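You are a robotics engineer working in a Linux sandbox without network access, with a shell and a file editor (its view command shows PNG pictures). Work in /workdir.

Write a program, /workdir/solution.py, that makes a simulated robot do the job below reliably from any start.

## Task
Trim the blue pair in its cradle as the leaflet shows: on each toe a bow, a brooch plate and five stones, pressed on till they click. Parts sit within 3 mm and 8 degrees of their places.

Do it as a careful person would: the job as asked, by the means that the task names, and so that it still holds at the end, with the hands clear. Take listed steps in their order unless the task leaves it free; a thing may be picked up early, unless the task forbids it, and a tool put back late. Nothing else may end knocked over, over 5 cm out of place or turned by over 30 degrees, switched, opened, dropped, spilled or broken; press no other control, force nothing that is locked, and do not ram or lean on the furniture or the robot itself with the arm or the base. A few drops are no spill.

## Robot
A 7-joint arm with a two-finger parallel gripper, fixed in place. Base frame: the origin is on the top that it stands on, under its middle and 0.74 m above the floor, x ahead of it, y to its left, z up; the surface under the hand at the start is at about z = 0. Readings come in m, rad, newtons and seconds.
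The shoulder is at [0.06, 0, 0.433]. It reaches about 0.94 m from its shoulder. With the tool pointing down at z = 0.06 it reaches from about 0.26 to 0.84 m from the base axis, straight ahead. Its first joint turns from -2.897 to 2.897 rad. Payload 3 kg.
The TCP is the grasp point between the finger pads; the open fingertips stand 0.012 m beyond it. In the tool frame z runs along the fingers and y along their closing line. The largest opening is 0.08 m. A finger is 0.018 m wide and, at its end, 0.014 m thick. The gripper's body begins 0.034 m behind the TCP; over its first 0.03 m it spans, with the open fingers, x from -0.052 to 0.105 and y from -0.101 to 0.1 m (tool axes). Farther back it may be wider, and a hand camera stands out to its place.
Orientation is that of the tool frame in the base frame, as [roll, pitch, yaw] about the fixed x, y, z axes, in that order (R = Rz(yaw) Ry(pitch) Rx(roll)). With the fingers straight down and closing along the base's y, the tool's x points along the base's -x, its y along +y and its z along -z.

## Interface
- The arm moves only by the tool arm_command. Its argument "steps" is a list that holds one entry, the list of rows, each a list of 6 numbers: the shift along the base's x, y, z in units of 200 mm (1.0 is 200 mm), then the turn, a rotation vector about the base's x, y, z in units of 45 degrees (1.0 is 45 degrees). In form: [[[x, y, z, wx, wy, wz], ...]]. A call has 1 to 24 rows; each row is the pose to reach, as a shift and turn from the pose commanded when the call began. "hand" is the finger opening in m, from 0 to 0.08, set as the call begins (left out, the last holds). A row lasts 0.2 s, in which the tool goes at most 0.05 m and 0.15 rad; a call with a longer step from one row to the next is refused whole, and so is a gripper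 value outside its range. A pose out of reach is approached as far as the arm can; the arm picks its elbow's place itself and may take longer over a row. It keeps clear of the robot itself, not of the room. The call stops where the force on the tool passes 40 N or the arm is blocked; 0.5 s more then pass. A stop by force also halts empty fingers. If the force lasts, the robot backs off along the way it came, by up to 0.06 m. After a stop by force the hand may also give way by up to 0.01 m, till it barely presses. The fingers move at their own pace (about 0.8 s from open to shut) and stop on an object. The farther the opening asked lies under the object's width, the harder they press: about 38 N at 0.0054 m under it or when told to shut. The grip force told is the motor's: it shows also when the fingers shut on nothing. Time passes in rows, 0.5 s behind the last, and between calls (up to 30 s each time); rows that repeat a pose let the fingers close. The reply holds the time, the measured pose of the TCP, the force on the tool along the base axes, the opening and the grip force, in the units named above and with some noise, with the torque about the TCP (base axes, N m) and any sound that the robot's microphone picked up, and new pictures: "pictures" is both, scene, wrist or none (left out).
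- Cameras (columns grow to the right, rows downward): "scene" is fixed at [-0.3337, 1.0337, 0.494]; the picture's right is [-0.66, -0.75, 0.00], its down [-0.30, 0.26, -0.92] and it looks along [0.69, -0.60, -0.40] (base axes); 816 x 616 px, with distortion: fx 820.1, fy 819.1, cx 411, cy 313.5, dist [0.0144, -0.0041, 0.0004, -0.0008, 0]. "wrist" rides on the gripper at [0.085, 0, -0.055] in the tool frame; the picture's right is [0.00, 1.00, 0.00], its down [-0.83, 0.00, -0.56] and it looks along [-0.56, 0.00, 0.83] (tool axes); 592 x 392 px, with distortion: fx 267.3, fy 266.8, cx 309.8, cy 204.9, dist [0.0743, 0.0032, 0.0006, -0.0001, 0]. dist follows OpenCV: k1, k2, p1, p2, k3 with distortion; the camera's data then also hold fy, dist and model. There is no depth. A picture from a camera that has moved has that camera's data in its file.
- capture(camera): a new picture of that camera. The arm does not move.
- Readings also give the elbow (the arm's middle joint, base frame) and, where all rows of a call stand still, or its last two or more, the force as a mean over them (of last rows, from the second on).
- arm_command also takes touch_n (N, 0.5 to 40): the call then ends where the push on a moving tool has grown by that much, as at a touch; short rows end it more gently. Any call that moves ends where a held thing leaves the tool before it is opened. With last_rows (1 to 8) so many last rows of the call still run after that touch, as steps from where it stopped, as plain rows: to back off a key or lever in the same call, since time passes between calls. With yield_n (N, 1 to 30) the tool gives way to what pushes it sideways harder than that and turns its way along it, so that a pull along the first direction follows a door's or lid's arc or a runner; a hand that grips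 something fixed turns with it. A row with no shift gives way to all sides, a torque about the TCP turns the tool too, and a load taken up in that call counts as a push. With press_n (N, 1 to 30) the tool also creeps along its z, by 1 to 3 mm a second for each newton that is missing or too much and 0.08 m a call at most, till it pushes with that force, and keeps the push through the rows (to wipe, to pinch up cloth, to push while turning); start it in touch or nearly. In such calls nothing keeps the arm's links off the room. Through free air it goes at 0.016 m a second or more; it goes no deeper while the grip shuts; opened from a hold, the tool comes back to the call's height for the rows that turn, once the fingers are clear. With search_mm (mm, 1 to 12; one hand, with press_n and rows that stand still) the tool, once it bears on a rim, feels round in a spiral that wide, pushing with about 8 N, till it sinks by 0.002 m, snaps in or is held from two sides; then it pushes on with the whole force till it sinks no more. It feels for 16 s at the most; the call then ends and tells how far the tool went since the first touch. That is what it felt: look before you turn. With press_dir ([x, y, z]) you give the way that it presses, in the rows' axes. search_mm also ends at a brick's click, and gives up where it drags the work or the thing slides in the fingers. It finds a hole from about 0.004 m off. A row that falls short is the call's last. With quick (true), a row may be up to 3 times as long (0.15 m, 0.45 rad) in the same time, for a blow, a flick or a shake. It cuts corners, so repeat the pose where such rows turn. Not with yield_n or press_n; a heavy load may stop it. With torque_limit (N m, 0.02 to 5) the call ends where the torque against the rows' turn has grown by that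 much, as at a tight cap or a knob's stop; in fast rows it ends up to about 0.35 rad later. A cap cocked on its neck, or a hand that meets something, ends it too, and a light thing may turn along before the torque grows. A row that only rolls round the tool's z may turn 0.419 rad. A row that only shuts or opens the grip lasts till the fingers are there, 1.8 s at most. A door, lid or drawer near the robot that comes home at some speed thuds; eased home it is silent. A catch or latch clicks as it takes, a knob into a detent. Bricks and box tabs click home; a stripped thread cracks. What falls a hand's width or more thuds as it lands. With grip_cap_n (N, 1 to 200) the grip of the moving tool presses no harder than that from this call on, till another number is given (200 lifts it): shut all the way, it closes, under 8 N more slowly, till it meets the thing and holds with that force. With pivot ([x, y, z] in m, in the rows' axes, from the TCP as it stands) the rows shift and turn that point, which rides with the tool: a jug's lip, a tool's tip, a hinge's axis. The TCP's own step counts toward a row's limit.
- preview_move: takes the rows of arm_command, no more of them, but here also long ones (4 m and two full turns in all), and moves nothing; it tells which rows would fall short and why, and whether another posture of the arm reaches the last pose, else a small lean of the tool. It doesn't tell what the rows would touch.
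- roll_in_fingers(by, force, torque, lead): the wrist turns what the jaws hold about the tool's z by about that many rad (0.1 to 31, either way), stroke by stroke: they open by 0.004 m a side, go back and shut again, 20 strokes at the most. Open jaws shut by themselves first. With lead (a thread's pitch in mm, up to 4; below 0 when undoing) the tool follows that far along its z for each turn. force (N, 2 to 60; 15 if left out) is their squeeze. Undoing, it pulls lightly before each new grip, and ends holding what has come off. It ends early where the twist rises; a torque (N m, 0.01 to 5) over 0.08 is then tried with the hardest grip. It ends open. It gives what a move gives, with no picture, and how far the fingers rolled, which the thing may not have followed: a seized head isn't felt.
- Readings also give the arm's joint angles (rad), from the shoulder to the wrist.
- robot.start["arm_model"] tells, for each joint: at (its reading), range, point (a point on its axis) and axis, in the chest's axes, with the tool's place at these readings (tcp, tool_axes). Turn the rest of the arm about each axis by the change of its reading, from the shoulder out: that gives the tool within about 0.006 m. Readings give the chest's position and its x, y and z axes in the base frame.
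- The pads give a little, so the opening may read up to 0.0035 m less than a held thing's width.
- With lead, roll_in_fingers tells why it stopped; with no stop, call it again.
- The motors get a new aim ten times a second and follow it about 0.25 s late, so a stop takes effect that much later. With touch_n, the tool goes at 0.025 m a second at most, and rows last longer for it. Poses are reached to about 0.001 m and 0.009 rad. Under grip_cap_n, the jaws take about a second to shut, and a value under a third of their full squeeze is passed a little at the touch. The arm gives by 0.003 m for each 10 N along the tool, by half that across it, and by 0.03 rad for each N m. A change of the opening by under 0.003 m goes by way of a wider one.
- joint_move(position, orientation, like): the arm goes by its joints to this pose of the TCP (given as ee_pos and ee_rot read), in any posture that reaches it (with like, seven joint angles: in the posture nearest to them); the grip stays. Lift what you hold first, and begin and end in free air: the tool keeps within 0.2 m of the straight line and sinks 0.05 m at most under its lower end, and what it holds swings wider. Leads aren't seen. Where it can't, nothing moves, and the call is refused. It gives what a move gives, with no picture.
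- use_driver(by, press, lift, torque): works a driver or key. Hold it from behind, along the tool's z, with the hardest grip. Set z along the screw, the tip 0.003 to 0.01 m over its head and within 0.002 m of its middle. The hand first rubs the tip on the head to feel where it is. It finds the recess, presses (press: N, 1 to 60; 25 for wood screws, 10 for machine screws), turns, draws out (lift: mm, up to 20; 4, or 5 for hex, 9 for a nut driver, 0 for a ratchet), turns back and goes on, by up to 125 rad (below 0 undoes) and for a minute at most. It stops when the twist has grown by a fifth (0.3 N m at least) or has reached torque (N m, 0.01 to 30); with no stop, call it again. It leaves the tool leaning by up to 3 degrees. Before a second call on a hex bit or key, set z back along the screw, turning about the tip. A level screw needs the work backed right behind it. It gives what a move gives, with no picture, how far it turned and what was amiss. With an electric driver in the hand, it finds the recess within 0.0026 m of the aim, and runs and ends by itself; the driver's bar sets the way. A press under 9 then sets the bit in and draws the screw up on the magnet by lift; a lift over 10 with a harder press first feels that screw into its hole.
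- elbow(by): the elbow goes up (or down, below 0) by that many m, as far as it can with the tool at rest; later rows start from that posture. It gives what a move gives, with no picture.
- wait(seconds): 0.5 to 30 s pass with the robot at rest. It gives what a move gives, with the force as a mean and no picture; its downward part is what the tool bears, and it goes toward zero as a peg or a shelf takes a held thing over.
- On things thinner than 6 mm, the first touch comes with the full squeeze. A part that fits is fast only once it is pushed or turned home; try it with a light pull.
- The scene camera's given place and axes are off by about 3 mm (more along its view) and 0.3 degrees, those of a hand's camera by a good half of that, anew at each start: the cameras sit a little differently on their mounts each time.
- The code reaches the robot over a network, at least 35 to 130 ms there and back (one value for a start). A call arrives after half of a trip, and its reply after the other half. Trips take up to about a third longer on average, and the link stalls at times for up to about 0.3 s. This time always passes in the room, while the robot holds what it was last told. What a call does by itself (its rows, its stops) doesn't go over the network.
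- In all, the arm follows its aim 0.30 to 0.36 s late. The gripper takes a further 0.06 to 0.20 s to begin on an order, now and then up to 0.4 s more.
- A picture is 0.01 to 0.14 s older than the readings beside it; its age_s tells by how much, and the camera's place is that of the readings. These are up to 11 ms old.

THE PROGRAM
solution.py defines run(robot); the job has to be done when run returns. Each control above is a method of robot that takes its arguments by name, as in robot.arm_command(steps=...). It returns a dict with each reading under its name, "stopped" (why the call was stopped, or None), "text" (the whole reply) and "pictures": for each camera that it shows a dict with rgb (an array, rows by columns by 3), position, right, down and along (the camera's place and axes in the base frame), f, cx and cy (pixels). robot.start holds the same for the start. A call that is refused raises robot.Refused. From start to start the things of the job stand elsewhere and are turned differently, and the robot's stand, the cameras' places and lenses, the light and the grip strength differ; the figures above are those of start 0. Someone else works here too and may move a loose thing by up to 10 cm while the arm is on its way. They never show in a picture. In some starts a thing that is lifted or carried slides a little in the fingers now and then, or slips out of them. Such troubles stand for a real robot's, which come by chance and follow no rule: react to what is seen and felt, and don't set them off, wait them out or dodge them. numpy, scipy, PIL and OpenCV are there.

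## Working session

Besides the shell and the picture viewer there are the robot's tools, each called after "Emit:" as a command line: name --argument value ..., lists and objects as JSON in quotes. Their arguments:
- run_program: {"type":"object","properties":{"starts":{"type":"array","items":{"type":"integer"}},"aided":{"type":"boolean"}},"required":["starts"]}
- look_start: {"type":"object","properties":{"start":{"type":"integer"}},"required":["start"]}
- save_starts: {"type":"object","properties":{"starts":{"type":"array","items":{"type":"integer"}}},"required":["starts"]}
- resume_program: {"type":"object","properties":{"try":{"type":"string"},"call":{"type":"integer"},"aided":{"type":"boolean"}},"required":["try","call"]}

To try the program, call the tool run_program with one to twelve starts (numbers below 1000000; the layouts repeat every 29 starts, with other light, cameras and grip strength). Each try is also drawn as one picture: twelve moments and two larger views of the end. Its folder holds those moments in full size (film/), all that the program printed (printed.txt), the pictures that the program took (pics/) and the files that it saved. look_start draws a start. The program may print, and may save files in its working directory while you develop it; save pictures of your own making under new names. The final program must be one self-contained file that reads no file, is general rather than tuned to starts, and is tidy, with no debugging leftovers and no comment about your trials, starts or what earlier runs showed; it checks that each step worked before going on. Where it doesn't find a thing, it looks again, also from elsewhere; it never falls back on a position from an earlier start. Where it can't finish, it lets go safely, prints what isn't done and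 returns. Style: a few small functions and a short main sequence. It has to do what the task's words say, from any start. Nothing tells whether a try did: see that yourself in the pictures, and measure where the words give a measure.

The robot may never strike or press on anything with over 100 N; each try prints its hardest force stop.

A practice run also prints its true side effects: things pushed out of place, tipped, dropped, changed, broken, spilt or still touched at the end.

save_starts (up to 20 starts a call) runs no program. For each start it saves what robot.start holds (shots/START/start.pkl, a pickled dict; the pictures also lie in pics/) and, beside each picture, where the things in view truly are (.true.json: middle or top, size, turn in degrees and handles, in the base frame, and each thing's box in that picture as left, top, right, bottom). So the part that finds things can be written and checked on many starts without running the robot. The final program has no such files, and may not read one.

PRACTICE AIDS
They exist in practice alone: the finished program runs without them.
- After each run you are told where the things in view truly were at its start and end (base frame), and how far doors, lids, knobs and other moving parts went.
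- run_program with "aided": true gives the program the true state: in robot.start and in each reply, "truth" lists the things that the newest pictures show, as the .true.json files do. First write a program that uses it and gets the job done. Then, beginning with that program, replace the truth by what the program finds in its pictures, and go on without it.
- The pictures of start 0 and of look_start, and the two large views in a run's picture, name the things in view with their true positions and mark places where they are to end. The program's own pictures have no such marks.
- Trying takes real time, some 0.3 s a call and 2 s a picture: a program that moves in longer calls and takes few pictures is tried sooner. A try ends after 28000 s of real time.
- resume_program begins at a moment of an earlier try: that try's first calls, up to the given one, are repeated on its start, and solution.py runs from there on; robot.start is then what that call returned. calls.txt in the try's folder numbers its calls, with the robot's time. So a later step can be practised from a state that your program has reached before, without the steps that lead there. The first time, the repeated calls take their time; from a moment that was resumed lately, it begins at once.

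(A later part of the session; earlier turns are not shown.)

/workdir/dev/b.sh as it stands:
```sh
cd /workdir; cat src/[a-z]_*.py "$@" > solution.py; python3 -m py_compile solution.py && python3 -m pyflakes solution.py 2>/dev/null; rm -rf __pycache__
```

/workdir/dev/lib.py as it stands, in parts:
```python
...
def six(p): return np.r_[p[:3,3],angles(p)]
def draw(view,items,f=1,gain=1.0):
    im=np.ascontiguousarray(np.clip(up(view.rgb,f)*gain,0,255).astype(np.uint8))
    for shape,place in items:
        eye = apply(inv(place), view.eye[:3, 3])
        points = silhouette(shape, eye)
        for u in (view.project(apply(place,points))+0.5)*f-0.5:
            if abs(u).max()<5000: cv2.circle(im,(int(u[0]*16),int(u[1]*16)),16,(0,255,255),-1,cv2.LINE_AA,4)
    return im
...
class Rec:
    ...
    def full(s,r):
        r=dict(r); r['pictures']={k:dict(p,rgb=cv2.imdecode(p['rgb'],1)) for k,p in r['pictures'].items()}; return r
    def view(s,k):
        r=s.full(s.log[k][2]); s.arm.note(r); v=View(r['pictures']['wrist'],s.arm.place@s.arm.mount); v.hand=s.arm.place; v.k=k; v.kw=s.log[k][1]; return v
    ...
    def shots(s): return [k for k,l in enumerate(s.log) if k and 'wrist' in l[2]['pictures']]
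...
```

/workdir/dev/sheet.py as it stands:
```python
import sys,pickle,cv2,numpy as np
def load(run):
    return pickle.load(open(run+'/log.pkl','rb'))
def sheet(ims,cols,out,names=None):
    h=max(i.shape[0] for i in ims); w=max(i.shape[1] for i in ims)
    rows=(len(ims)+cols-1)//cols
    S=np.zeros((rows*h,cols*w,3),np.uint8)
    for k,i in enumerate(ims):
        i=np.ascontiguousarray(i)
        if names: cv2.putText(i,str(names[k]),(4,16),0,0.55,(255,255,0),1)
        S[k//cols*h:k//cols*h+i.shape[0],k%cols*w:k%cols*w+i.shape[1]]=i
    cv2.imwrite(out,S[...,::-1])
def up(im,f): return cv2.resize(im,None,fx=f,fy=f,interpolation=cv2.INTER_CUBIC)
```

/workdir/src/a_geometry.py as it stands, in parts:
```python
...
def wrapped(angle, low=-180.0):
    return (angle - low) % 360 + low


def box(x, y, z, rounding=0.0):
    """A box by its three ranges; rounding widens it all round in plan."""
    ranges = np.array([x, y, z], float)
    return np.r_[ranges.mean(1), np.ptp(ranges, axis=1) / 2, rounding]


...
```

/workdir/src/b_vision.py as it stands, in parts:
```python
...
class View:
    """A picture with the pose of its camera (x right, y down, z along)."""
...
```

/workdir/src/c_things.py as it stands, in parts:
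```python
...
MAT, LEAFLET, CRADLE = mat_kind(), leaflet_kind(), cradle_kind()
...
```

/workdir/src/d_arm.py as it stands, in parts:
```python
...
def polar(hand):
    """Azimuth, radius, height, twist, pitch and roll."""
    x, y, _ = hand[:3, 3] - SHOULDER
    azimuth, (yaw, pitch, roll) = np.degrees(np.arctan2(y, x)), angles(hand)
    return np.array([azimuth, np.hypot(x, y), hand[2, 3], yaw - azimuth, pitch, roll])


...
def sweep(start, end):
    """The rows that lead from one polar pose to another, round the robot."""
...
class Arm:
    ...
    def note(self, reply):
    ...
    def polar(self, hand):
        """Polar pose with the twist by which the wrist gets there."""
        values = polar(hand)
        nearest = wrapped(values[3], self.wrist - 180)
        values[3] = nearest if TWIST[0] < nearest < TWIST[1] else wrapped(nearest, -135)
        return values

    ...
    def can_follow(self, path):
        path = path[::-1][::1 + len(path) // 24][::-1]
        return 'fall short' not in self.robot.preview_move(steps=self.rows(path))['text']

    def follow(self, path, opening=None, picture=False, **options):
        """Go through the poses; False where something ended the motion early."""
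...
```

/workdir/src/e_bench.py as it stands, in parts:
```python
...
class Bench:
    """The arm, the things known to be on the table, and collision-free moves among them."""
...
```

Emit:
run_program --starts '[29,30,36,51]' --aided true

```text
start 29: the program ran to its end; ended at 189 s after 62 calls; force stops 1, the hardest at 54 N; side effects: blue shoe l is still touched; picture: runs/012_start29/film.png
truly, at the start (base frame, m): shoe cradle middle [0.375, 0.32, 0.027], turned -90.0 degrees; blue left shoe middle [0.413, -0.08, 0.063], turned -99.0 degrees; blue right shoe middle [0.466, 0.128, 0.061], turned 78.0 degrees; white bow middle [0.23, 0.68, 0.024], turned -90.0 degrees; gold brooch plate middle [0.373, 0.68, 0.025], turned -90.0 degrees; white bow middle [0.298, 0.68, 0.024], turned -90.0 degrees; gold brooch plate middle [0.447, 0.68, 0.025], turned -90.0 degrees; pink stone middle [0.232, 0.753, 0.015], turned 139.0 degrees; pink stone middle [0.458, 0.474, 0.015], turned -8.0 degrees; pink stone middle [0.187, 0.569, 0.015], turned 10.0 degrees; pink stone middle [0.243, 0.514, 0.015], turned 94.0 degrees; green centre stone middle [0.46, 0.565, 0.018], turned 128.0 degrees; pink stone middle [0.437, 0.614, 0.015], turned 60.0 degrees; pink stone middle [0.203, 0.762, 0.015], turned -1.0 degrees; pink stone middle [0.172, 0.701, 0.015], turned 135.0 degrees; pink stone middle [0.334, 0.464, 0.015], turned -113.0 degrees
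truly, at the end (base frame, m): shoe cradle middle [0.375, 0.32, 0.027], turned -90.0 degrees; blue left shoe middle [0.362, 0.298, 0.35], turned -178.0 degrees; blue right shoe middle [0.466, 0.128, 0.061], turned 78.0 degrees; white bow middle [0.23, 0.68, 0.024], turned -90.0 degrees; gold brooch plate middle [0.373, 0.68, 0.025], turned -90.0 degrees; white bow middle [0.298, 0.68, 0.024], turned -90.0 degrees; gold brooch plate middle [0.447, 0.68, 0.025], turned -90.0 degrees; pink stone middle [0.232, 0.753, 0.015], turned 139.0 degrees; pink stone middle [0.458, 0.474, 0.015], turned -8.0 degrees; pink stone middle [0.187, 0.569, 0.015], turned 10.0 degrees; pink stone middle [0.243, 0.514, 0.015], turned 94.0 degrees; green centre stone middle [0.46, 0.565, 0.018], turned 128.0 degrees; pink stone middle [0.437, 0.614, 0.015], turned 60.0 degrees; pink stone middle [0.203, 0.762, 0.015], turned -1.0 degrees; pink stone middle [0.172, 0.701, 0.015], turned 135.0 degrees; pink stone middle [0.334, 0.464, 0.015], turned -113.0 degrees
Setback: the cradle is not where it was
Setback: the cradle is not in view
Setback: the cradle is not in view
Setback: the arm was stopped: stopped in row 19: the force on the tool passed its limit at 54 N (the readings are from after the stop); the commanded pose is now the measured one
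Setback: the cradle is not in view
Setback: the cradle is not in view
Not done: left shoe; right shoe; bow on the left shoe; bow on the right shoe; brooch plate on the left shoe; brooch plate on the right shoe; pink stone on the brooch plate on the left shoe; pink stone on the brooch plate on the left shoe; pink stone on the brooch plate on the left shoe; pink stone on the brooch plate on the left shoe; pink stone on the brooch plate on the right shoe; pink stone on the brooch plate on the right shoe; pink stone on the brooch plate on the right shoe; pink stone on the brooch plate on the right shoe; centre stone on the brooch plate on the left shoe; centre stone on the brooch plate on the right shoe
cpu 51 calls 63

start 30: the program crashed; ended at 118 s after 48 calls; force stops 0; side effects: blue shoe l is still touched; picture: runs/012_start30/film.png
truly, at the start (base frame, m): shoe cradle middle [0.341, 0.278, 0.027], turned 87.0 degrees; blue left shoe middle [0.362, -0.172, 0.063], turned -76.0 degrees; blue right shoe middle [0.524, 0.03, 0.06], turned -97.0 degrees; white bow middle [0.23, 0.58, 0.024], turned -90.0 degrees; gold brooch plate middle [0.373, 0.58, 0.025], turned -90.0 degrees; white bow middle [0.298, 0.58, 0.024], turned -90.0 degrees; gold brooch plate middle [0.447, 0.58, 0.025], turned -90.0 degrees; pink stone middle [0.472, 0.446, 0.015], turned -56.0 degrees; pink stone middle [0.438, 0.675, 0.015], turned 102.0 degrees; pink stone middle [0.267, 0.425, 0.015], turned -57.0 degrees; pink stone middle [0.193, 0.421, 0.015], turned -161.0 degrees; green centre stone middle [0.135, 0.415, 0.009], turned -86.0 degrees; pink stone middle [0.288, 0.661, 0.015], turned 36.0 degrees; pink stone middle [0.176, 0.31, 0.015],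 turned -101.0 degrees; pink stone middle [0.508, 0.429, 0.015], turned -76.0 degrees; pink stone middle [0.345, 0.654, 0.015], turned 118.0 degrees
truly, at the end (base frame, m): shoe cradle middle [0.341, 0.278, 0.027], turned 87.0 degrees; blue left shoe middle [0.39, -0.029, 0.289], turned 31.0 degrees; blue right shoe middle [0.524, 0.03, 0.06], turned -97.0 degrees; white bow middle [0.23, 0.58, 0.024], turned -90.0 degrees; gold brooch plate middle [0.373, 0.58, 0.025], turned -90.0 degrees; white bow middle [0.298, 0.58, 0.024], turned -90.0 degrees; gold brooch plate middle [0.447, 0.58, 0.025], turned -90.0 degrees; pink stone middle [0.472, 0.446, 0.015], turned -56.0 degrees; pink stone middle [0.438, 0.675, 0.015], turned 102.0 degrees; pink stone middle [0.267, 0.425, 0.015], turned -57.0 degrees; pink stone middle [0.193, 0.421, 0.015], turned -161.0 degrees; green centre stone middle [0.135, 0.415, 0.009], turned -86.0 degrees; pink stone middle [0.288, 0.661, 0.015], turned 36.0 degrees; pink stone middle [0.176, 0.31, 0.015], turned -101.0 degrees; pink stone middle [0.508, 0.429, 0.015], turned -75.0 degrees; pink stone middle [0.345, 0.654, 0.015], turned 118.0 degrees
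Setback: the arm was stopped: out of reach
Setback: the arm was stopped: out of reach
Setback: the arm was stopped: out of reach
Setback: the arm was stopped: out of reach
Setback: the arm was stopped: out of reach
Setback: the arm was stopped: out of reach
cpu 36 calls 49
Traceback (most recent call last):
  File "solution.py", line 1265, in run
    try: _run(_tap)
         ~~~~^^^^^^
  File "solution.py", line 1201, in run
    withdraw(bench)
    ~~~~~~~~^^^^^^^
  File "solution.py", line 1236, in g
    try: r = f(*a, **k)
             ~^^^^^^^^^
  File "solution.py", line 1172, in withdraw
    bench.go(from_polar(polar(arm.aim)[0], 450, 330, 45, 0, 0))
    ~~~~~~~~^^^^^^^^^^^^^^^^^^^^^^^^^^^^^^^^^^^^^^^^^^^^^^^^^^^
  File "solution.py", line 722, in go
    self.arm.travel(self.route(goal, opening), opening, picture)
    ~~~~~~~~~~~~~~~^^^^^^^^^^^^^^^^^^^^^^^^^^^^^^^^^^^^^^^^^^^^^
  File "solution.py", line 606, in travel
    raise Setback(f"the arm was stopped: {self.reply['stopped'] or 'out of reach'}")
<run_path>.Setback: the arm was stopped: out of reach

start 36: the program ran to its end; ended at 272 s after 79 calls; force stops 1, the hardest at 40 N; side effects: none; picture: runs/012_start36/film.png
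truly, at the start (base frame, m): shoe cradle middle [0.375, 0.22, 0.027], turned -90.0 degrees; blue left shoe middle [0.368, -0.115, 0.063], turned 90.0 degrees; blue right shoe middle [0.368, 0.0, 0.063], turned 90.0 degrees; white bow middle [0.23, 0.58, 0.024], turned -90.0 degrees; gold brooch plate middle [0.373, 0.58, 0.025], turned -90.0 degrees; white bow middle [0.298, 0.58, 0.024], turned -90.0 degrees; gold brooch plate middle [0.447, 0.58, 0.025], turned -90.0 degrees; pink stone middle [0.244, 0.436, 0.015], turned 21.0 degrees; pink stone middle [0.186, 0.432, 0.015], turned -121.0 degrees; pink stone middle [0.468, 0.474, 0.015], turned 28.0 degrees; pink stone middle [0.43, 0.396, 0.015], turned 67.0 degrees; green centre stone middle [0.473, 0.408, 0.018], turned -95.0 degrees; pink stone middle [0.494, 0.366, 0.015], turned -116.0 degrees; pink stone middle [0.186, 0.27, 0.015], turned -10.0 degrees; pink stone middle [0.298, 0.366, 0.015], turned -128.0 degrees; pink stone middle [0.22, 0.658, 0.015], turned 112.0 degrees
truly, at the end (base frame, m): shoe cradle middle [0.375, 0.22, 0.027], turned -90.0 degrees; blue left shoe middle [0.368, -0.115, 0.063], turned 90.0 degrees; blue right shoe middle [0.368, 0.0, 0.063], turned 90.0 degrees; white bow middle [0.23, 0.58, 0.024], turned -90.0 degrees; gold brooch plate middle [0.373, 0.58, 0.025], turned -90.0 degrees; white bow middle [0.298, 0.58, 0.024], turned -90.0 degrees; gold brooch plate middle [0.447, 0.58, 0.025], turned -90.0 degrees; pink stone middle [0.244, 0.436, 0.015], turned 21.0 degrees; pink stone middle [0.186, 0.432, 0.015], turned -121.0 degrees; pink stone middle [0.468, 0.474, 0.015], turned 28.0 degrees; pink stone middle [0.43, 0.396, 0.015], turned 67.0 degrees; green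 centre stone middle [0.473, 0.408, 0.018], turned -95.0 degrees; pink stone middle [0.494, 0.366, 0.015], turned -116.0 degrees; pink stone middle [0.186, 0.27, 0.015], turned -10.0 degrees; pink stone middle [0.298, 0.366, 0.015], turned -128.0 degrees; pink stone middle [0.22, 0.658, 0.015], turned 112.0 degrees
Setback: no left shoe was found
Setback: no left shoe was found
Setback: no left shoe was found
Setback: the arm was stopped: stopped in row 11: the force on the tool passed its limit at 40 N (the readings are from after the stop); the commanded pose is now the measured one
Setback: the hand finds no room to look
Setback: the hand finds no room to look
Not done: left shoe; right shoe; bow on the left shoe; bow on the right shoe; brooch plate on the left shoe; brooch plate on the right shoe; pink stone on the brooch plate on the left shoe; pink stone on the brooch plate on the left shoe; pink stone on the brooch plate on the left shoe; pink stone on the brooch plate on the left shoe; pink stone on the brooch plate on the right shoe; pink stone on the brooch plate on the right shoe; pink stone on the brooch plate on the right shoe; pink stone on the brooch plate on the right shoe; centre stone on the brooch plate on the left shoe; centre stone on the brooch plate on the right shoe
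cpu 102 calls 80

start 51: the program ran to its end; ended at 220 s after 75 calls; force stops 0; side effects: blue shoe l is still touched; picture: runs/012_start51/film.png
truly, at the start (base frame, m): shoe cradle middle [0.375, 0.22, 0.027], turned -90.0 degrees; blue left shoe middle [0.369, -0.115, 0.063], turned 90.0 degrees; blue right shoe middle [0.368, 0.0, 0.063], turned 90.0 degrees; white bow middle [0.23, 0.58, 0.024], turned -90.0 degrees; gold brooch plate middle [0.373, 0.58, 0.025], turned -90.0 degrees; white bow middle [0.298, 0.58, 0.024], turned -90.0 degrees; gold brooch plate middle [0.447, 0.58, 0.025], turned -90.0 degrees; pink stone middle [0.157, 0.514, 0.015], turned 128.0 degrees; pink stone middle [0.456, 0.418, 0.015], turned 130.0 degrees; pink stone middle [0.428, 0.64, 0.015], turned 129.0 degrees; pink stone middle [0.516, 0.5, 0.015], turned -1.0 degrees; green centre stone middle [0.283, 0.067, 0.018], turned -15.0 degrees; pink stone middle [0.519, 0.369, 0.015], turned -27.0 degrees; pink stone middle [0.16, 0.415, 0.015], turned -179.0 degrees; pink stone middle [0.241, 0.657, 0.015], turned -131.0 degrees; pink stone middle [0.359, 0.426, 0.015], turned 64.0 degrees
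truly, at the end (base frame, m): shoe cradle middle [0.375, 0.22, 0.027], turned -90.0 degrees; blue left shoe middle [0.418, 0.239, 0.355], turned 169.0 degrees; blue right shoe middle [0.368, 0.0, 0.063], turned 90.0 degrees; white bow middle [0.23, 0.58, 0.024], turned -90.0 degrees; gold brooch plate middle [0.373, 0.58, 0.025], turned -90.0 degrees; white bow middle [0.298, 0.58, 0.024], turned -90.0 degrees; gold brooch plate middle [0.447, 0.58, 0.025], turned -90.0 degrees; pink stone middle [0.157, 0.514, 0.015], turned 128.0 degrees; pink stone middle [0.456, 0.418, 0.015], turned 130.0 degrees; pink stone middle [0.428, 0.64, 0.015], turned 129.0 degrees; pink stone middle [0.516, 0.5, 0.015], turned -1.0 degrees; green centre stone middle [0.283, 0.067, 0.018], turned -15.0 degrees; pink stone middle [0.519, 0.369, 0.015], turned -27.0 degrees; pink stone middle [0.16, 0.415, 0.015], turned -179.0 degrees; pink stone middle [0.241, 0.657, 0.015], turned -131.0 degrees; pink stone middle [0.359, 0.426, 0.015], turned 64.0 degrees
Setback: the cradle is not where it was
Setback: the cradle is not in view
Setback: the cradle is not in view
Setback: the cradle is not in view
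Setback: the cradle is not in view
Setback: the cradle is not in view
Not done: left shoe; right shoe; bow on the left shoe; bow on the right shoe; brooch plate on the left shoe; brooch plate on the right shoe; pink stone on the brooch plate on the left shoe; pink stone on the brooch plate on the left shoe; pink stone on the brooch plate on the left shoe; pink stone on the brooch plate on the left shoe; pink stone on the brooch plate on the right shoe; pink stone on the brooch plate on the right shoe; pink stone on the brooch plate on the right shoe; pink stone on the brooch plate on the right shoe; centre stone on the brooch plate on the left shoe; centre stone on the brooch plate on the right shoe
cpu 61 calls 76
```

```bash
cd /workdir && for s in 29 30 36; do echo "== $s"; cut -c1-420 runs/012_start$s/out.txt | head -32; done
cat >> dev/lib.py <<'E'
def show(run,ks=None,f=1,cols=3,out='v/a.png',box=None,gain=1.0):
    r=Rec(run); ims=[]; names=[]
    for k in (ks if ks is not None else r.shots()):
        v=r.view(k); fits=r.log[k][1].get('fits',[])
        if fits: v.eye=fits[-1][5]
        im=draw(v,[(x[1].astype(float),x[3]) for x in fits if x[4]>0.55 or x[0]!='sightings'],f,gain)
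        if box: im=im[int(box[1]*f):int(box[3]*f),int(box[0]*f):int(box[2]*f)]
        ims.append(im); names.append(k)
    sheet(ims,cols,out,names)
E
python3 - <<'E'
import sys; sys.path.insert(0,'dev')
from lib import *
print(Rec('012_start29').shots(), Rec('012_start36').shots())
show('012_start29',Rec('012_start29').shots()[:12],0.75,4)
E
```

```text
== 29
[5 8]    fit take_stock [-0.0, 3.3, 0.0, 0.0, 0.0, 0.0] q0.71
[5 8]    fit take_stock [-0.0, 0.1, 0.0, 0.0, 0.0, 0.0] q0.79
[5 8] take_stock mat [345, 322, 0] 0 s1.00; leafl [545, 538, 0] 0 s1.00; cradl [375, 318, 9] 0 s1.00; right [409, 136, 9] -10 s0.98; left  [473, -92, 9] 171 s0.76; rack [338, 676, 9] 0 s0.58; bow [296, 679, 21] 5 s0.96; bow [230, 679, 21] 175 s0.96; brooc [446, 682, 21] 85 s0.78; brooc [446, 679, 21] 5 s0.78; centr [459, 565, 9] -0 s1.63; centr [97, 632, 0] -0 s1.56; centr [263, 228, 27] -0 s0.30; centr [168, -199, 0
[8 38]    fit calibrate [-0.4, 2.0, 0.0, 0.1, 0.0, 0.0] q0.71
[8 38]    fit calibrate [0.1, -0.0, -0.0, -0.0, 0.0, 0.0] q0.71
[8 38] calibrate [-85.7, 0.8, 55.3, 90.1, -0.1, 145.9] 
[13 51]    fit take_stock [-1.6, 2.5, 0.0, 0.0, 0.0, 0.0] q0.68
[13 51]    fit take_stock [-1.6, 1.8, 0.0, 0.1, 0.0, 0.0] q0.75
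[13 51] take_stock mat [344, 324, 0] 0 s1.00; leafl [544, 539, 0] 0 s1.00; cradl [375, 320, 9] 0 s1.00; right [407, 139, 9] -10 s0.98; left  [471, -89, 9] 171 s0.76; rack [337, 678, 9] 179 s0.57; bow [295, 681, 21] 5 s0.97; bow [229, 681, 21] 175 s0.97; brooc [370, 682, 21] 5 s0.78; brooc [448, 682, 21] 85 s0.78; centr [460, 567, 9] -0 s1.64; centr [95, 634, 0] -0 s1.61; centr [261, 228, 27] -0 s0.31; centr [286, 346
[13 51] explore DONE (36s)
[15 70]     elbow [0.035, -0.328, 0.614, 2.08, 0.328, 1.541, 0.557]
[18 81]    fit measure_shoe [-1.7, -0.4, 0.9, 0.5, 0.2, -0.4] q0.79
[18 81]    fit measure_shoe [-0.0, -0.1, -0.1, -0.0, 0.1, -0.1] q0.79
[18 81] locate ('left shoe', [469.9, -88.4, 9.8, 171.1, 0.3, -0.5]) 
[24 90] pick ([86.0, -3.9, 32.3, -0.1, -0.1, 0.0], 'w', 49.4, 'polar', [-12.0, 334.0, 66.0, 183.0, 0.0, -0.0], 'grip', 44.7) 
[26 98]    fit check_load [0.3, -1.6, 0.9, -1.5, 0.2, -2.3] q0.82
[26 98]    fit check_host [0.0, 0.0, 0.0, 0.0, 0.0, 0.0] q0.00
[26 98] SETBACK in seat the cradle is not where it was
[29 105] withdraw  
[33 112]    fit take_stock [0.3, -0.1, 0.0, -0.0, 0.0, 0.0] q0.43
[33 112]    fit take_stock [1.5, 6.1, 0.0, -0.0, 0.0, 0.0] q1.00
[33 112] SETBACK in take_stock the cradle is not in view
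[36 123] withdraw  
[40 131]    fit take_stock [-1.1, -0.1, 0.0, 0.1, 0.0, 0.0] q0.43
[40 131]    fit take_stock [-1.7, -0.6, 0.0, 0.0, 0.0, 0.0] q1.00
[40 131] SETBACK in take_stock the cradle is not in view
[43 141] withdraw  
[45 146]     . stopped in row 19: the force on the tool passed its limit at 54 N (the [] z 332.8 F [4.7, 1.3, -4.4] w 0.0497
[45 146] SETBACK in survey the arm was stopped: stopped in row 19: the force on the tool passed its limit at 54 N (the readings are from after the stop); the commanded pose is now the measured one
[48 152] withdraw  
[52 160]    fit take_stock [0.1, 0.9, 0.0, -0.1, 0.0, 0.0] q0.43
[52 160]    fit take_stock [0.9, 0.7, 0.0, -0.1, 0.0, 0.0] q1.00
== 30
[5 7]    fit take_stock [0.0, -0.1, 0.0, 0.0, 0.0, 0.0] q0.69
[5 7]    fit take_stock [0.4, -2.6, 0.0, 0.0, 0.0, 0.0] q0.74
[5 7] take_stock mat [341, 223, 0] -0 s1.00; leafl [542, 439, 0] 0 s1.00; cradl [338, 278, 9] 177 s1.00; right [575, 22, 0] 172 s0.87; left  [412, -155, 9] -164 s0.79; rack [336, 577, 9] -0 s0.63; bow [294, 580, 21] 175 s0.98; bow [228, 580, 21] 175 s0.97; brooc [369, 580, 21] 5 s0.79; brooc [444, 580, 21] 5 s0.79; centr [157, 618, 9] -0 s1.71; centr [453, 359, 27] -0 s0.36; centr [418, 245, 45] -0 s0.11; centr [420,
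[8 37]    fit calibrate [-3.2, -0.6, -0.0, -0.1, 0.0, 0.0] q0.71
[8 37]    fit calibrate [0.1, -0.0, -0.0, -0.0, 0.0, 0.0] q0.72
[8 37] calibrate [-82.7, -0.7, 55.9, 90.0, -0.0, 145.8] 
[13 50]    fit take_stock [2.8, -0.4, 0.0, -0.2, 0.0, 0.0] q0.65
[13 50]    fit take_stock [3.5, -2.1, 0.0, -0.1, 0.0, 0.0] q0.79
[13 50] take_stock mat [344, 223, 0] -0 s1.00; leafl [545, 436, 0] -0 s1.00; cradl [341, 278, 9] 176 s1.00; right [577, 21, 0] 172 s0.86; left  [414, -156, 9] -164 s0.79; rack [340, 577, 9] -0 s0.61; bow [301, 580, 21] 175 s0.98; bow [232, 580, 21] 175 s0.97; brooc [451, 579, 21] 84 s0.78; brooc [373, 579, 21] 5 s0.78; centr [161, 619, 9] -0 s1.86; centr [456, 359, 27] -0 s0.35; centr [420, 245, 45] -0 s0.12; centr [
[13 50] explore DONE (32s)
[15 66]     elbow [0.0, -0.527, 0.463, 2.253, 0.316, 1.6, 0.358]
[19 76]    fit measure_shoe [0.8, -0.2, 4.3, 0.3, 1.6, 0.5] q0.75
[19 76]    fit measure_shoe [-0.0, -0.1, 0.0, 0.0, 0.1, -0.1] q0.77
[19 76] locate ('left shoe', [417.1, -157.7, 13.3, -166.1, 1.7, 0.4]) 
[26 87] pick ([86.5, -3.1, 32.0, -0.2, -0.0, -0.2], 'w', 49.7, 'polar', [-33.0, 324.0, 67.0, -134.0, 2.0, 0.0], 'grip', 24.9) 
[27 89]     elbow [-0.733, 0.541, 0.241, 2.803, 0.469, -0.239, 1.92]
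[29 98]     .  ['out of reach, approached as far as the arm can: row 3 (row 3: joint 5, 6 at its end (1 is at the shoulder); sh'] z 230.4 F [0.6, 0.1, -1.7] w 0.0497
[29 98] SETBACK in seat the arm was stopped: out of reach
[31 100]     .  ['out of reach, approached as far as the arm can: row 2 (row 2: joint 5, 6 at its end (1 is at the shoulder); sh'] z 236.8 F [0.0, 0.0, -2.6] w 0.0497
[32 101]     .  ['out of reach, approached as far as the arm can: row 1 (row 1: joint 5, 6 at its end (1 is at the shoulder); sh'] z 240.7 F [-1.0, -0.7, -2.1] w 0.0497
[32 101] SETBACK in withdraw the arm was stopped: out of reach
[34 103]     .  ['out of reach, approached as far as the arm can: row 2 (row 2: joint 5, 6 at its end (1 is at the shoulder); sh'] z 244.7 F [0.0, 0.0, -1.7] w 0.0497
[35 104]     .  ['out of reach, approached as far as the arm can: row 1 (row 1: joint 5, 6 at its end (1 is at the shoulder); sh'] z 246.9 F [0.4, -0.1, -2.1] w 0.0497
[35 104] SETBACK in withdraw the arm was stopped: out of reach
[37 106]     .  ['out of reach, approached as far as the arm can: row 2 (row 2: joint 5, 6 at its end (1 is at the shoulder); sh'] z 251.5 F [0.8, -0.1, -2.1] w 0.0497
[38 107]     .  ['out of reach, approached as far as the arm can: row 1 (row 1: joint 5, 6 at its end (1 is at the shoulder); sh'] z 254.0 F [0.2, -0.1, -1.0] w 0.0497
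[38 107] SETBACK in withdraw the arm was stopped: out of reach
[41 111]     .  ['out of reach, approached as far as the arm can: row 2 (row 2: joint 5, 6 at its end (1 is at the shoulder); sh'] z 257.8 F [-0.2, -0.2, -1.7] w 0.0497
[42 112]     .  ['out of reach, approached as far as the arm can: row 1 (row 1: joint 5, 6 at its end (1 is at the shoulder); sh'] z 260.1 F [-0.5, -0.3, -1.4] w 0.0497
[42 112] SETBACK in withdraw the arm was stopped: out of reach
[44 114]     .  ['out of reach, approached as far as the arm can: row 2 (row 2: joint 5, 6 at its end (1 is at the shoulder); sh'] z 267.8 F [0.1, -0.7, -1.7] w 0.0497
[45 115]     .  ['out of reach, approached as far as the arm can: row 1 (row 1: joint 5, 6 at its end (1 is at the shoulder); sh'] z 268.3 F [-0.2, -0.1, -2.0] w 0.0497
== 36
[4 8]    fit take_stock [-0.0, -0.0, 0.0, -0.0, 0.0, 0.0] q0.25
[4 8]    fit take_stock [0.9, 0.0, 0.0, 0.0, 0.0, 0.0] q0.29
[4 8] take_stock mat [644, 518, 0] 90 s1.00; leafl [336, 700, 0] 90 s1.00; cradl [377, 214, 9] 0 s1.00; right [659, 509, 9] 76 s0.52; left  [280, 309, 27] 115 s0.50; rack [373, 303, 27] -180 s0.57; bow [230, 576, 9] -174 s0.97; bow [299, 576, 9] -174 s0.97; brooc [449, 575, 9] 95 s0.75; brooc [449, 578, 9] 95 s0.73; centr [475, 402, 9] -0 s1.76; centr [450, 676, 9] -0 s1.37; centr [606, 473, 9] -0 s0.40; centr [467, 
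[9 43]    fit calibrate [-1.9, 5.6, 0.0, -0.2, 0.0, 0.0] q0.69
[9 43]    fit calibrate [0.1, 0.0, -0.0, 0.1, 0.0, 0.0] q0.70
[9 43] calibrate [-83.6, 2.2, 53.8, 90.1, 0.2, 145.7] 
[13 53]    fit take_stock [3.7, 1.3, 0.0, 0.0, 0.0, 0.0] q0.23
[13 53]    fit take_stock [3.2, 0.0, 0.0, 0.0, 0.0, 0.0] q0.35
[13 53] take_stock mat [643, 522, 0] 90 s1.00; leafl [336, 703, 0] 90 s1.00; cradl [375, 220, 9] 0 s1.00; right [666, 509, 9] 74 s0.54; left  [279, 313, 27] 117 s0.49; rack [372, 306, 27] -180 s0.57; bow [229, 580, 9] -174 s0.98; bow [298, 580, 9] -174 s0.97; brooc [448, 579, 9] 95 s0.75; brooc [373, 579, 9] 95 s0.74; centr [473, 406, 9] -0 s1.72; centr [446, 680, 9] -0 s1.39; centr [610, 475, 9] -0 s0.44; centr [463
[13 53] explore DONE (39s)
[14 74]     elbow [-2.211, -0.707, 2.571, 0.883, 0.333, 1.646, -1.07]
[17 83]    fit measure_shoe [3.1, -2.0, -5.0, 1.0, 0.2, -0.5] q0.16
[17 83]    fit measure_shoe [-0.1, -0.4, -0.6, 0.4, 0.4, -0.3] q0.15
[19 87]    fit measure_shoe [2.5, -2.2, -3.3, 1.0, 0.4, 0.2] q0.13
[19 87]    fit measure_shoe [0.2, 0.0, -0.3, -0.1, -0.1, -0.0] q0.14
[21 91]    fit measure_shoe [-0.6, -2.4, -0.0, 0.3, 1.1, 0.3] q0.14
[21 91]    fit measure_shoe [-0.4, 0.2, 0.2, 0.1, 0.4, 0.1] q0.14
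[23 95]    fit measure_shoe [3.0, -2.4, -0.1, 1.0, -2.1, 0.9] q0.14
[23 95]    fit measure_shoe [0.0, -0.0, 0.1, 0.1, -0.1, -0.0] q0.15
[25 100]    fit measure_shoe [0.6, 3.1, 0.8, 0.4, 0.8, 2.1] q0.14
[25 100]    fit measure_shoe [-0.3, 0.7, 0.3, 0.0, 0.1, 0.9] q0.16
[25 100] SETBACK in locate no left shoe was found
[29 106]     elbow [-1.553, 0.176, 2.557, 2.529, -0.145, 0.763, -0.679]
[29 106] withdraw  
[32 114]    fit take_stock [0.0, 0.8, 0.0, 0.1, 0.0, 0.0] q0.22
[32 114]    fit take_stock [-0.0, -0.0, 0.0, 0.0, 0.0, 0.0] q0.41
[32 114] take_stock mat [642, 522, 0] 90 s1.00; leafl [336, 703, 0] 90 s1.00; cradl [375, 220, 9] 0 s1.00; right [728, 197, 0] 159 s0.59; left  [612, 462, 9] -157 s0.51; rack [339, 576, 9] -180 s0.52; bow [228, 579, 21] -173 s0.98; bow [297, 579, 21] -173 s0.98; brooc [585, 399, 9] 132 s0.82; brooc [372, 579, 21] 95 s0.79; centr [447, 677, 9] -0 s1.48; centr [653, 520, 9] -0 s0.39; centr [659, 552, 9] -0 s0.33; centr
[35 139]    fit measure_shoe [-0.7, 1.5, -0.7, -1.0, 2.0, 0.1] q0.11
[35 139]    fit measure_shoe [-0.1, -0.0, -0.4, 0.1, 0.4, -0.3] q0.10
[35 139] SETBACK in locate no left shoe was found
[40 151]     elbow [-0.136, -0.218, 0.846, 2.531, 0.253, 0.759, -0.984]
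[40 151] withdraw  
[3, 5, 6, 7, 8, 11, 13, 17, 18, 26, 31, 33, 38, 40, 45, 50, 52, 57, 59] [3, 4, 6, 8, 9, 12, 13, 16, 17, 18, 19, 20, 21, 22, 23, 24, 25, 31, 32, 34, 35, 42, 43, 45, 46, 47, 48, 49, 50, 51, 52, 53, 54, 61, 67, 68, 74, 75]
```

View /workdir/v/a.png

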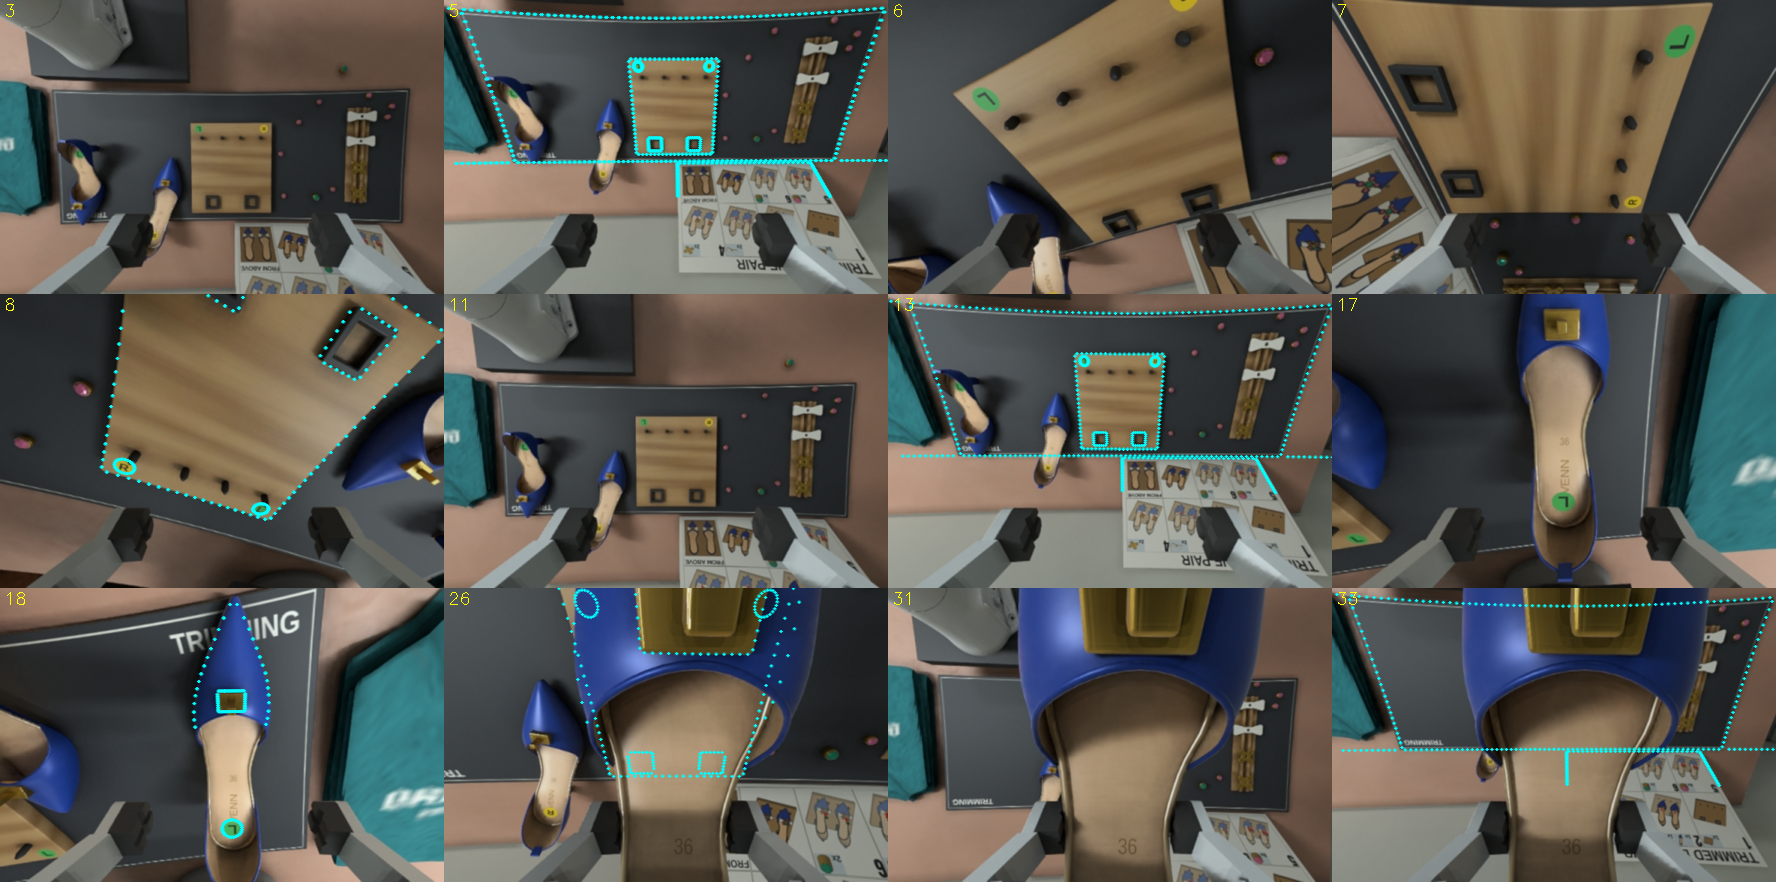

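```bash
cd /workdir && python3 - <<'E'
import sys; sys.path.insert(0,'dev')
from lib import *
r=Rec('012_start30')
for k,(n,kw,rep) in enumerate(r.log[:33]):
    if 'ee_pos' in rep and n!='preview_move':
        r.arm.note(rep); print(k,n[:5],len(kw.get('steps',[[]])[0]),np.round(r.arm.polar(r.arm.place)).astype(int).tolist(),rep['joint angles'])
print(r.log[29][2]['text'][-600:])
m=r.start['arm_model']; print(json.dumps(m)[:1800])
r=Rec('012_start36'); print([ (k,l[0]) for k,l in enumerate(r.log[:5])])
ims=[]
for k in (1,3,4):
    rep=r.full(r.log[k][2]); 
    v=View(rep['pictures']['scene']) if k==1 else r.view(k)
    f=r.log[k][1].get('fits',[]); print([six(x[3]) for x in f][:2])
    ims.append(draw(v,[(MAT.shape,f[0][3])] if f else [],0.64 if k==1 else 1))
sheet(ims,3,'v/a.png')
E
```

```text
0 start 0 [59, 452, 308, -59, 0, 0] [0.969, -0.093, 0.061, 2.534, 0.009, 0.7, 1.023]
3 arm_c 15 [38, 362, 510, -37, 30, 0] [0.829, -0.339, -0.281, 2.189, 0.185, 1.724, 0.564]
5 arm_c 7 [35, 380, 526, -35, 14, 0] [0.836, -0.445, -0.239, 2.238, 0.042, 1.538, 0.618]
6 arm_c 18 [46, 398, 159, -71, 0, 0] [0.756, 0.215, 0.035, 2.716, -0.037, 0.209, 1.262]
7 arm_c 18 [40, 392, 159, 50, 0, 0] [0.22, 0.23, 0.387, 2.716, -0.391, 0.229, -0.588]
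8 arm_c 18 [42, 431, 159, 163, 0, 0] [-0.113, 0.389, 0.71, 2.559, -0.75, 0.375, -2.306]
10 arm_c 20 [41, 406, 511, 98, 10, 0] [-0.309, -0.831, 0.846, 2.347, 0.45, 1.353, -2.14]
11 arm_c 21 [39, 353, 510, -40, 30, 0] [-0.881, -0.897, 1.005, 2.14, 0.667, 2.108, -0.101]
13 arm_c 7 [37, 371, 526, -37, 14, 0] [-0.829, -1.026, 0.913, 2.189, 0.721, 1.939, -0.126]
15 elbow 0 [37, 371, 526, -37, 14, 0] [0.0, -0.527, 0.463, 2.253, 0.316, 1.6, 0.358]
16 arm_c 16 [-22, 345, 526, -91, 2, 0] [-0.688, -0.702, 0.215, 2.456, 0.183, 1.382, 1.422]
17 arm_c 17 [-33, 342, 148, -101, 0, 0] [-0.853, 0.18, 0.187, 2.864, -0.333, 0.108, 2.009]
19 arm_c 4 [-24, 348, 148, -95, 0, 0] [-0.625, 0.187, 0.145, 2.85, -0.241, 0.113, 1.84]
21 arm_c 12 [-33, 322, 94, -133, 2, 0] [-0.723, 0.436, 0.319, 2.803, 0.85, -0.161, 1.62]
22 arm_c 4 [-33, 323, 43, -133, 2, 0] [-0.85, 0.684, 0.394, 2.714, 0.768, -0.333, 1.614]
23 arm_c 3 [-33, 324, 42, -133, 2, 0] [-0.85, 0.684, 0.393, 2.712, 0.768, -0.332, 1.613]
24 arm_c 1 [-33, 323, 42, -133, 2, 0] [-0.853, 0.684, 0.393, 2.714, 0.764, -0.333, 1.613]
25 arm_c 2 [-33, 323, 43, -133, 2, 0] [-0.853, 0.682, 0.393, 2.714, 0.768, -0.328, 1.614]
26 arm_c 5 [-33, 324, 67, -134, 2, 0] [-0.81, 0.569, 0.379, 2.756, 0.817, -0.255, 1.611]
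27 elbow 0 [-33, 323, 67, -134, 2, 0] [-0.733, 0.541, 0.241, 2.803, 0.469, -0.239, 1.92]
28 arm_c 18 [-14, 347, 229, -63, 1, 1] [-0.78, 0.305, 0.609, 2.33, 2.869, -0.574, -1.761]
29 arm_c 18 [-10, 352, 230, -49, 0, 1] [-0.693, 0.3, 0.6, 2.325, 2.854, -0.569, -1.991]
30 arm_c 2 [-10, 353, 230, -49, 0, 1] [-0.693, 0.3, 0.6, 2.325, 2.854, -0.569, -1.991]
31 arm_c 4 [-10, 352, 237, -48, -1, 2] [-0.709, 0.276, 0.616, 2.332, 2.868, -0.571, -2.012]
32 arm_c 19 [-10, 352, 241, -48, -1, 2] [-0.717, 0.269, 0.623, 2.332, 2.876, -0.578, -2.021]
t: 97.6
ee_pos: [0.4076, -0.0585, 0.2304]
ee_rot: [3.12, -0.002, 2.122]
wrist_force: [0.6, 0.1, -1.7]
wrist_torque: [-0.02, 0.02, 0.01]
grip_width: 0.0497
grip_force: 24.4
joint angles: [-0.693, 0.3, 0.6, 2.325, 2.854, -0.569, -1.991]
elbow: [0.2146, -0.0646, 0.7151]
out of reach, approached as far as the arm can: row 3 (row 3: joint 5, 6 at its end (1 is at the shoulder); short by 0.006 m and 0.07 rad)
joints allow a turn about the tool's z of: [4.014, -1.745]
chest position: [-0.0001, -0.0, 0.433]
chest axes: [[1.0, 0.0, 0.0], [0.0, 1.0, 0.0], [0.0, 0.0, 1.0]]
{"at": [0.96953, -0.0925, 0.06039, 2.53387, 0.00873, 0.70023, 1.02276], "range": [[-2.86234, 2.86234], [-1.72788, 1.72788], [-2.86234, 2.86234], [0.10472, 3.03687], [-2.86234, 2.86234], [-0.57596, 3.12414], [-3.64774, 2.07694]], "point": [[0.06, 0.0, 0.0], [0.06, 0.0, 0.0], [0.0435, -0.0241, 0.3147], [0.0858, 0.0464, 0.3223], [0.2469, 0.3118, 0.0818], [0.2469, 0.3118, 0.0818], [0.2927, 0.3869, -0.0252]], "axis": [[0.0, 0.0, 1.0], [-0.8246, 0.5658, 0.0], [-0.0523, -0.0762, 0.9957], [-0.857, 0.5152, -0.0056], [0.3356, 0.55, -0.7648], [-0.8536, 0.5209, 0.0], [-0.0001, -0.0001, -1.0]], "slides": [false, false, false, false, false, false, false], "tcp": [0.2927, 0.3869, -0.1253], "tool_axes":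 [[-1.0, -0.0001, 0.0001], [-0.0001, 1.0, -0.0001], [-0.0001, -0.0001, -1.0]]}
[(0, 'start'), (1, 'capture'), (2, 'preview_move'), (3, 'arm_command'), (4, 'arm_command')]
[array([634.4, 518.7,   0. ,  89.8,   0. ,   0. ])]
[]
[array([643.8, 517.8,   0. ,  89.8,   0. ,   0. ]), array([336.3, 698.7,   0. ,  90.1,   0. ,   0. ])]
```

View /workdir/v/a.png

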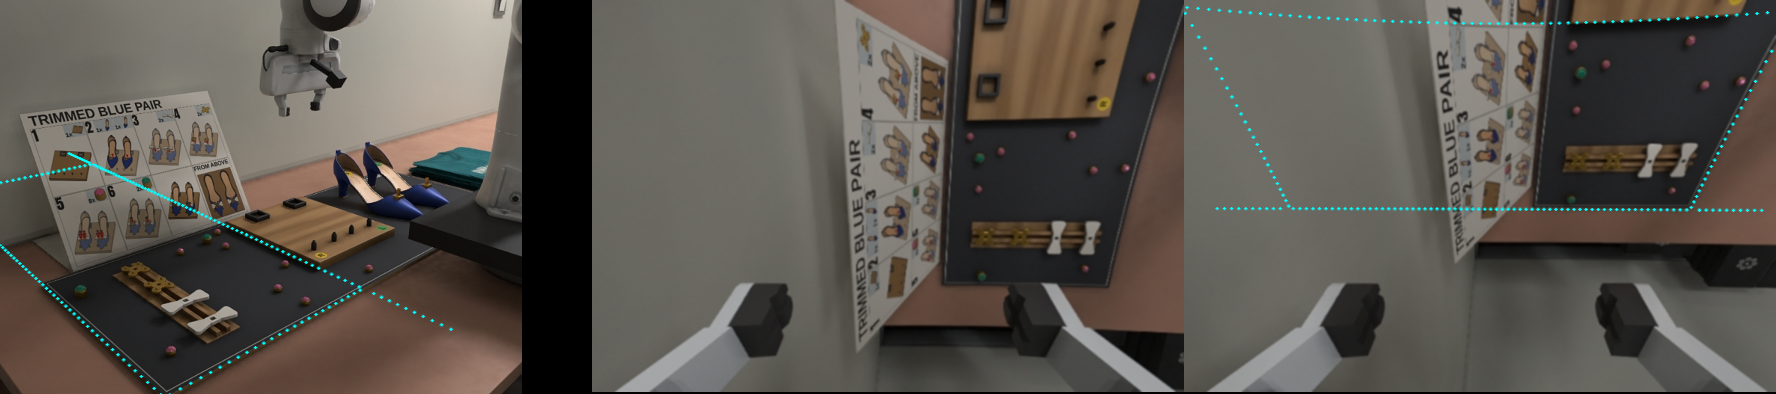

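```bash
cd /workdir && cat > dev/e10.py <<'E'
def run(robot):
    robot.start['pictures'] = robot.capture(camera='wrist')['pictures']
    b = Bench(robot); arm = b.arm
    s = arm.polar(arm.aim); print(s.round(), arm.reply['joint angles'])
    def via(*ps):
        path = []; cur = s
        for p in ps:
            p = np.array([*p, 0, 0], float); path += sweep(cur, p); cur = p
        return path
    home = (10, 480, 330, 45)
    tests = dict(A=via((s[0], s[1], 230, s[3]), (38, 400, 230, 140)), A2=via((s[0], s[1], 230, s[3]), (38, 400, 230, 140), home),
        B=via((s[0], s[1], 130, s[3]), (38, 400, 230, 140), home), C=via((s[0], s[1], 160, s[3]), (38, 400, 230, 140), home),
        D=via((s[0], s[1], 130, s[3]), (s[0], 460, 130, s[3]), (38, 400, 230, 140), home), E=via((s[0], s[1], 190, s[3]), (38, 400, 230, 140), home))
    for k, p in tests.items(): print(k, len(p), arm.can_follow(p))
    for h in tests['A'][:6]:
        arm.follow([h]); print(arm.polar(arm.place).round()[:4], arm.reply['joint angles'])
    arm.follow(tests['A'][6:]); print(arm.polar(arm.place).round(), arm.reply['joint angles'], arm.reply['t'])
    az, r, z, tw, _, _ = polar(arm.place)
    rep = robot.joint_move(position=arm.reply['ee_pos'], orientation=arm.reply['ee_rot'], like=[np.radians(az), 0, 0, 2.5, 0, 0.6, -np.radians(wrapped(tw, -135))])
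    arm.note(rep); print(arm.polar(arm.place).round(), rep['joint angles'], rep['t'], rep['text'][-300:] if 'truth' not in rep else [l[:150] for l in rep['text'].split('\n') if not l.startswith('truth')][-6:])
E
sh dev/b.sh dev/e10.py
```

```text
(no output)
```

Emit:
resume_program --try "runs/012_start30" --call 26 --aided true

```text
start 30: the program ran to its end; ended at 110 s after 16 calls; force stops 0; side effects: blue shoe l is still touched; picture: runs/013_start30/film.png
truly, at the start (base frame, m): shoe cradle middle [0.341, 0.278, 0.027], turned 87.0 degrees; blue left shoe middle [0.362, -0.172, 0.063], turned -76.0 degrees; blue right shoe middle [0.524, 0.03, 0.06], turned -97.0 degrees; white bow middle [0.23, 0.58, 0.024], turned -90.0 degrees; gold brooch plate middle [0.373, 0.58, 0.025], turned -90.0 degrees; white bow middle [0.298, 0.58, 0.024], turned -90.0 degrees; gold brooch plate middle [0.447, 0.58, 0.025], turned -90.0 degrees; pink stone middle [0.472, 0.446, 0.015], turned -56.0 degrees; pink stone middle [0.438, 0.675, 0.015], turned 102.0 degrees; pink stone middle [0.267, 0.425, 0.015], turned -57.0 degrees; pink stone middle [0.193, 0.421, 0.015], turned -161.0 degrees; green centre stone middle [0.135, 0.415, 0.009], turned -86.0 degrees; pink stone middle [0.288, 0.661, 0.015], turned 36.0 degrees; pink stone middle [0.176, 0.31, 0.015], turned -101.0 degrees; pink stone middle [0.508, 0.429, 0.015], turned -76.0 degrees; pink stone middle [0.345, 0.654, 0.015], turned 118.0 degrees
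truly, at the end (base frame, m): shoe cradle middle [0.341, 0.278, 0.027], turned 87.0 degrees; blue left shoe middle [0.408, 0.242, 0.25], turned -93.0 degrees; blue right shoe middle [0.524, 0.03, 0.06], turned -97.0 degrees; white bow middle [0.23, 0.58, 0.024], turned -90.0 degrees; gold brooch plate middle [0.373, 0.58, 0.025], turned -90.0 degrees; white bow middle [0.298, 0.58, 0.024], turned -90.0 degrees; gold brooch plate middle [0.447, 0.58, 0.025], turned -90.0 degrees; pink stone middle [0.472, 0.446, 0.015], turned -56.0 degrees; pink stone middle [0.438, 0.675, 0.015], turned 102.0 degrees; pink stone middle [0.267, 0.425, 0.015], turned -57.0 degrees; pink stone middle [0.193, 0.421, 0.015], turned -161.0 degrees; green centre stone middle [0.135, 0.415, 0.009], turned -86.0 degrees; pink stone middle [0.288, 0.661, 0.015], turned 36.0 degrees; pink stone middle [0.176, 0.31, 0.015], turned -101.0 degrees; pink stone middle [0.508, 0.429, 0.015], turned -75.0 degrees; pink stone middle [0.345, 0.654, 0.015], turned 118.0 degrees
[ -33.  323.   68. -133.    2.    0.] [-0.806, 0.567, 0.374, 2.759, 0.801, -0.255, 1.621]
A 51 False
A2 68 False
B 65 True
C 66 True
D 69 True
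E 67 False
[ -33.  324.  100. -133.] [-0.637, 0.405, 0.25, 2.803, 0.876, -0.119, 1.618]
[ -33.  323.  132. -133.] [-0.351, 0.246, -0.03, 2.862, 0.808, 0.017, 1.714]
[ -33.  323.  165. -133.] [0.031, 0.089, -0.503, 2.939, 0.361, 0.12, 2.072]
[ -33.  324.  198. -133.] [1.278, 0.679, -1.531, 2.848, 1.265, 0.714, 1.487]
[ -33.  323.  230. -133.] [1.428, 0.744, -1.726, 2.873, 1.155, 0.813, 1.552]
[ -32.  325.  230. -127.] [1.442, 0.724, -1.723, 2.866, 1.143, 0.803, 1.45]
[ 38. 400. 230. 140.   0.   0.] [2.548, 0.077, -1.852, 2.728, 0.166, 0.436, -2.56] 105.6
[ 38. 400. 230. 140.   0.   0.] [0.998, -0.024, -0.34, 2.73, -0.026, 0.431, -2.423] 109.5 ['grip_width: 0.0493', 'grip_force: 23.8', 'joint angles: [0.998, -0.024, -0.34, 2.73, -0.026, 0.431, -2.423]', 'elbow: [0.1242, 0.0428, 0.7497]', 'chest position: [-0.0001, -0.0, 0.433]', 'chest axes: [[1.0, 0.0, 0.0], [0.0, 1.0, 0.0], [0.0, 0.0, 1.0]]']
```

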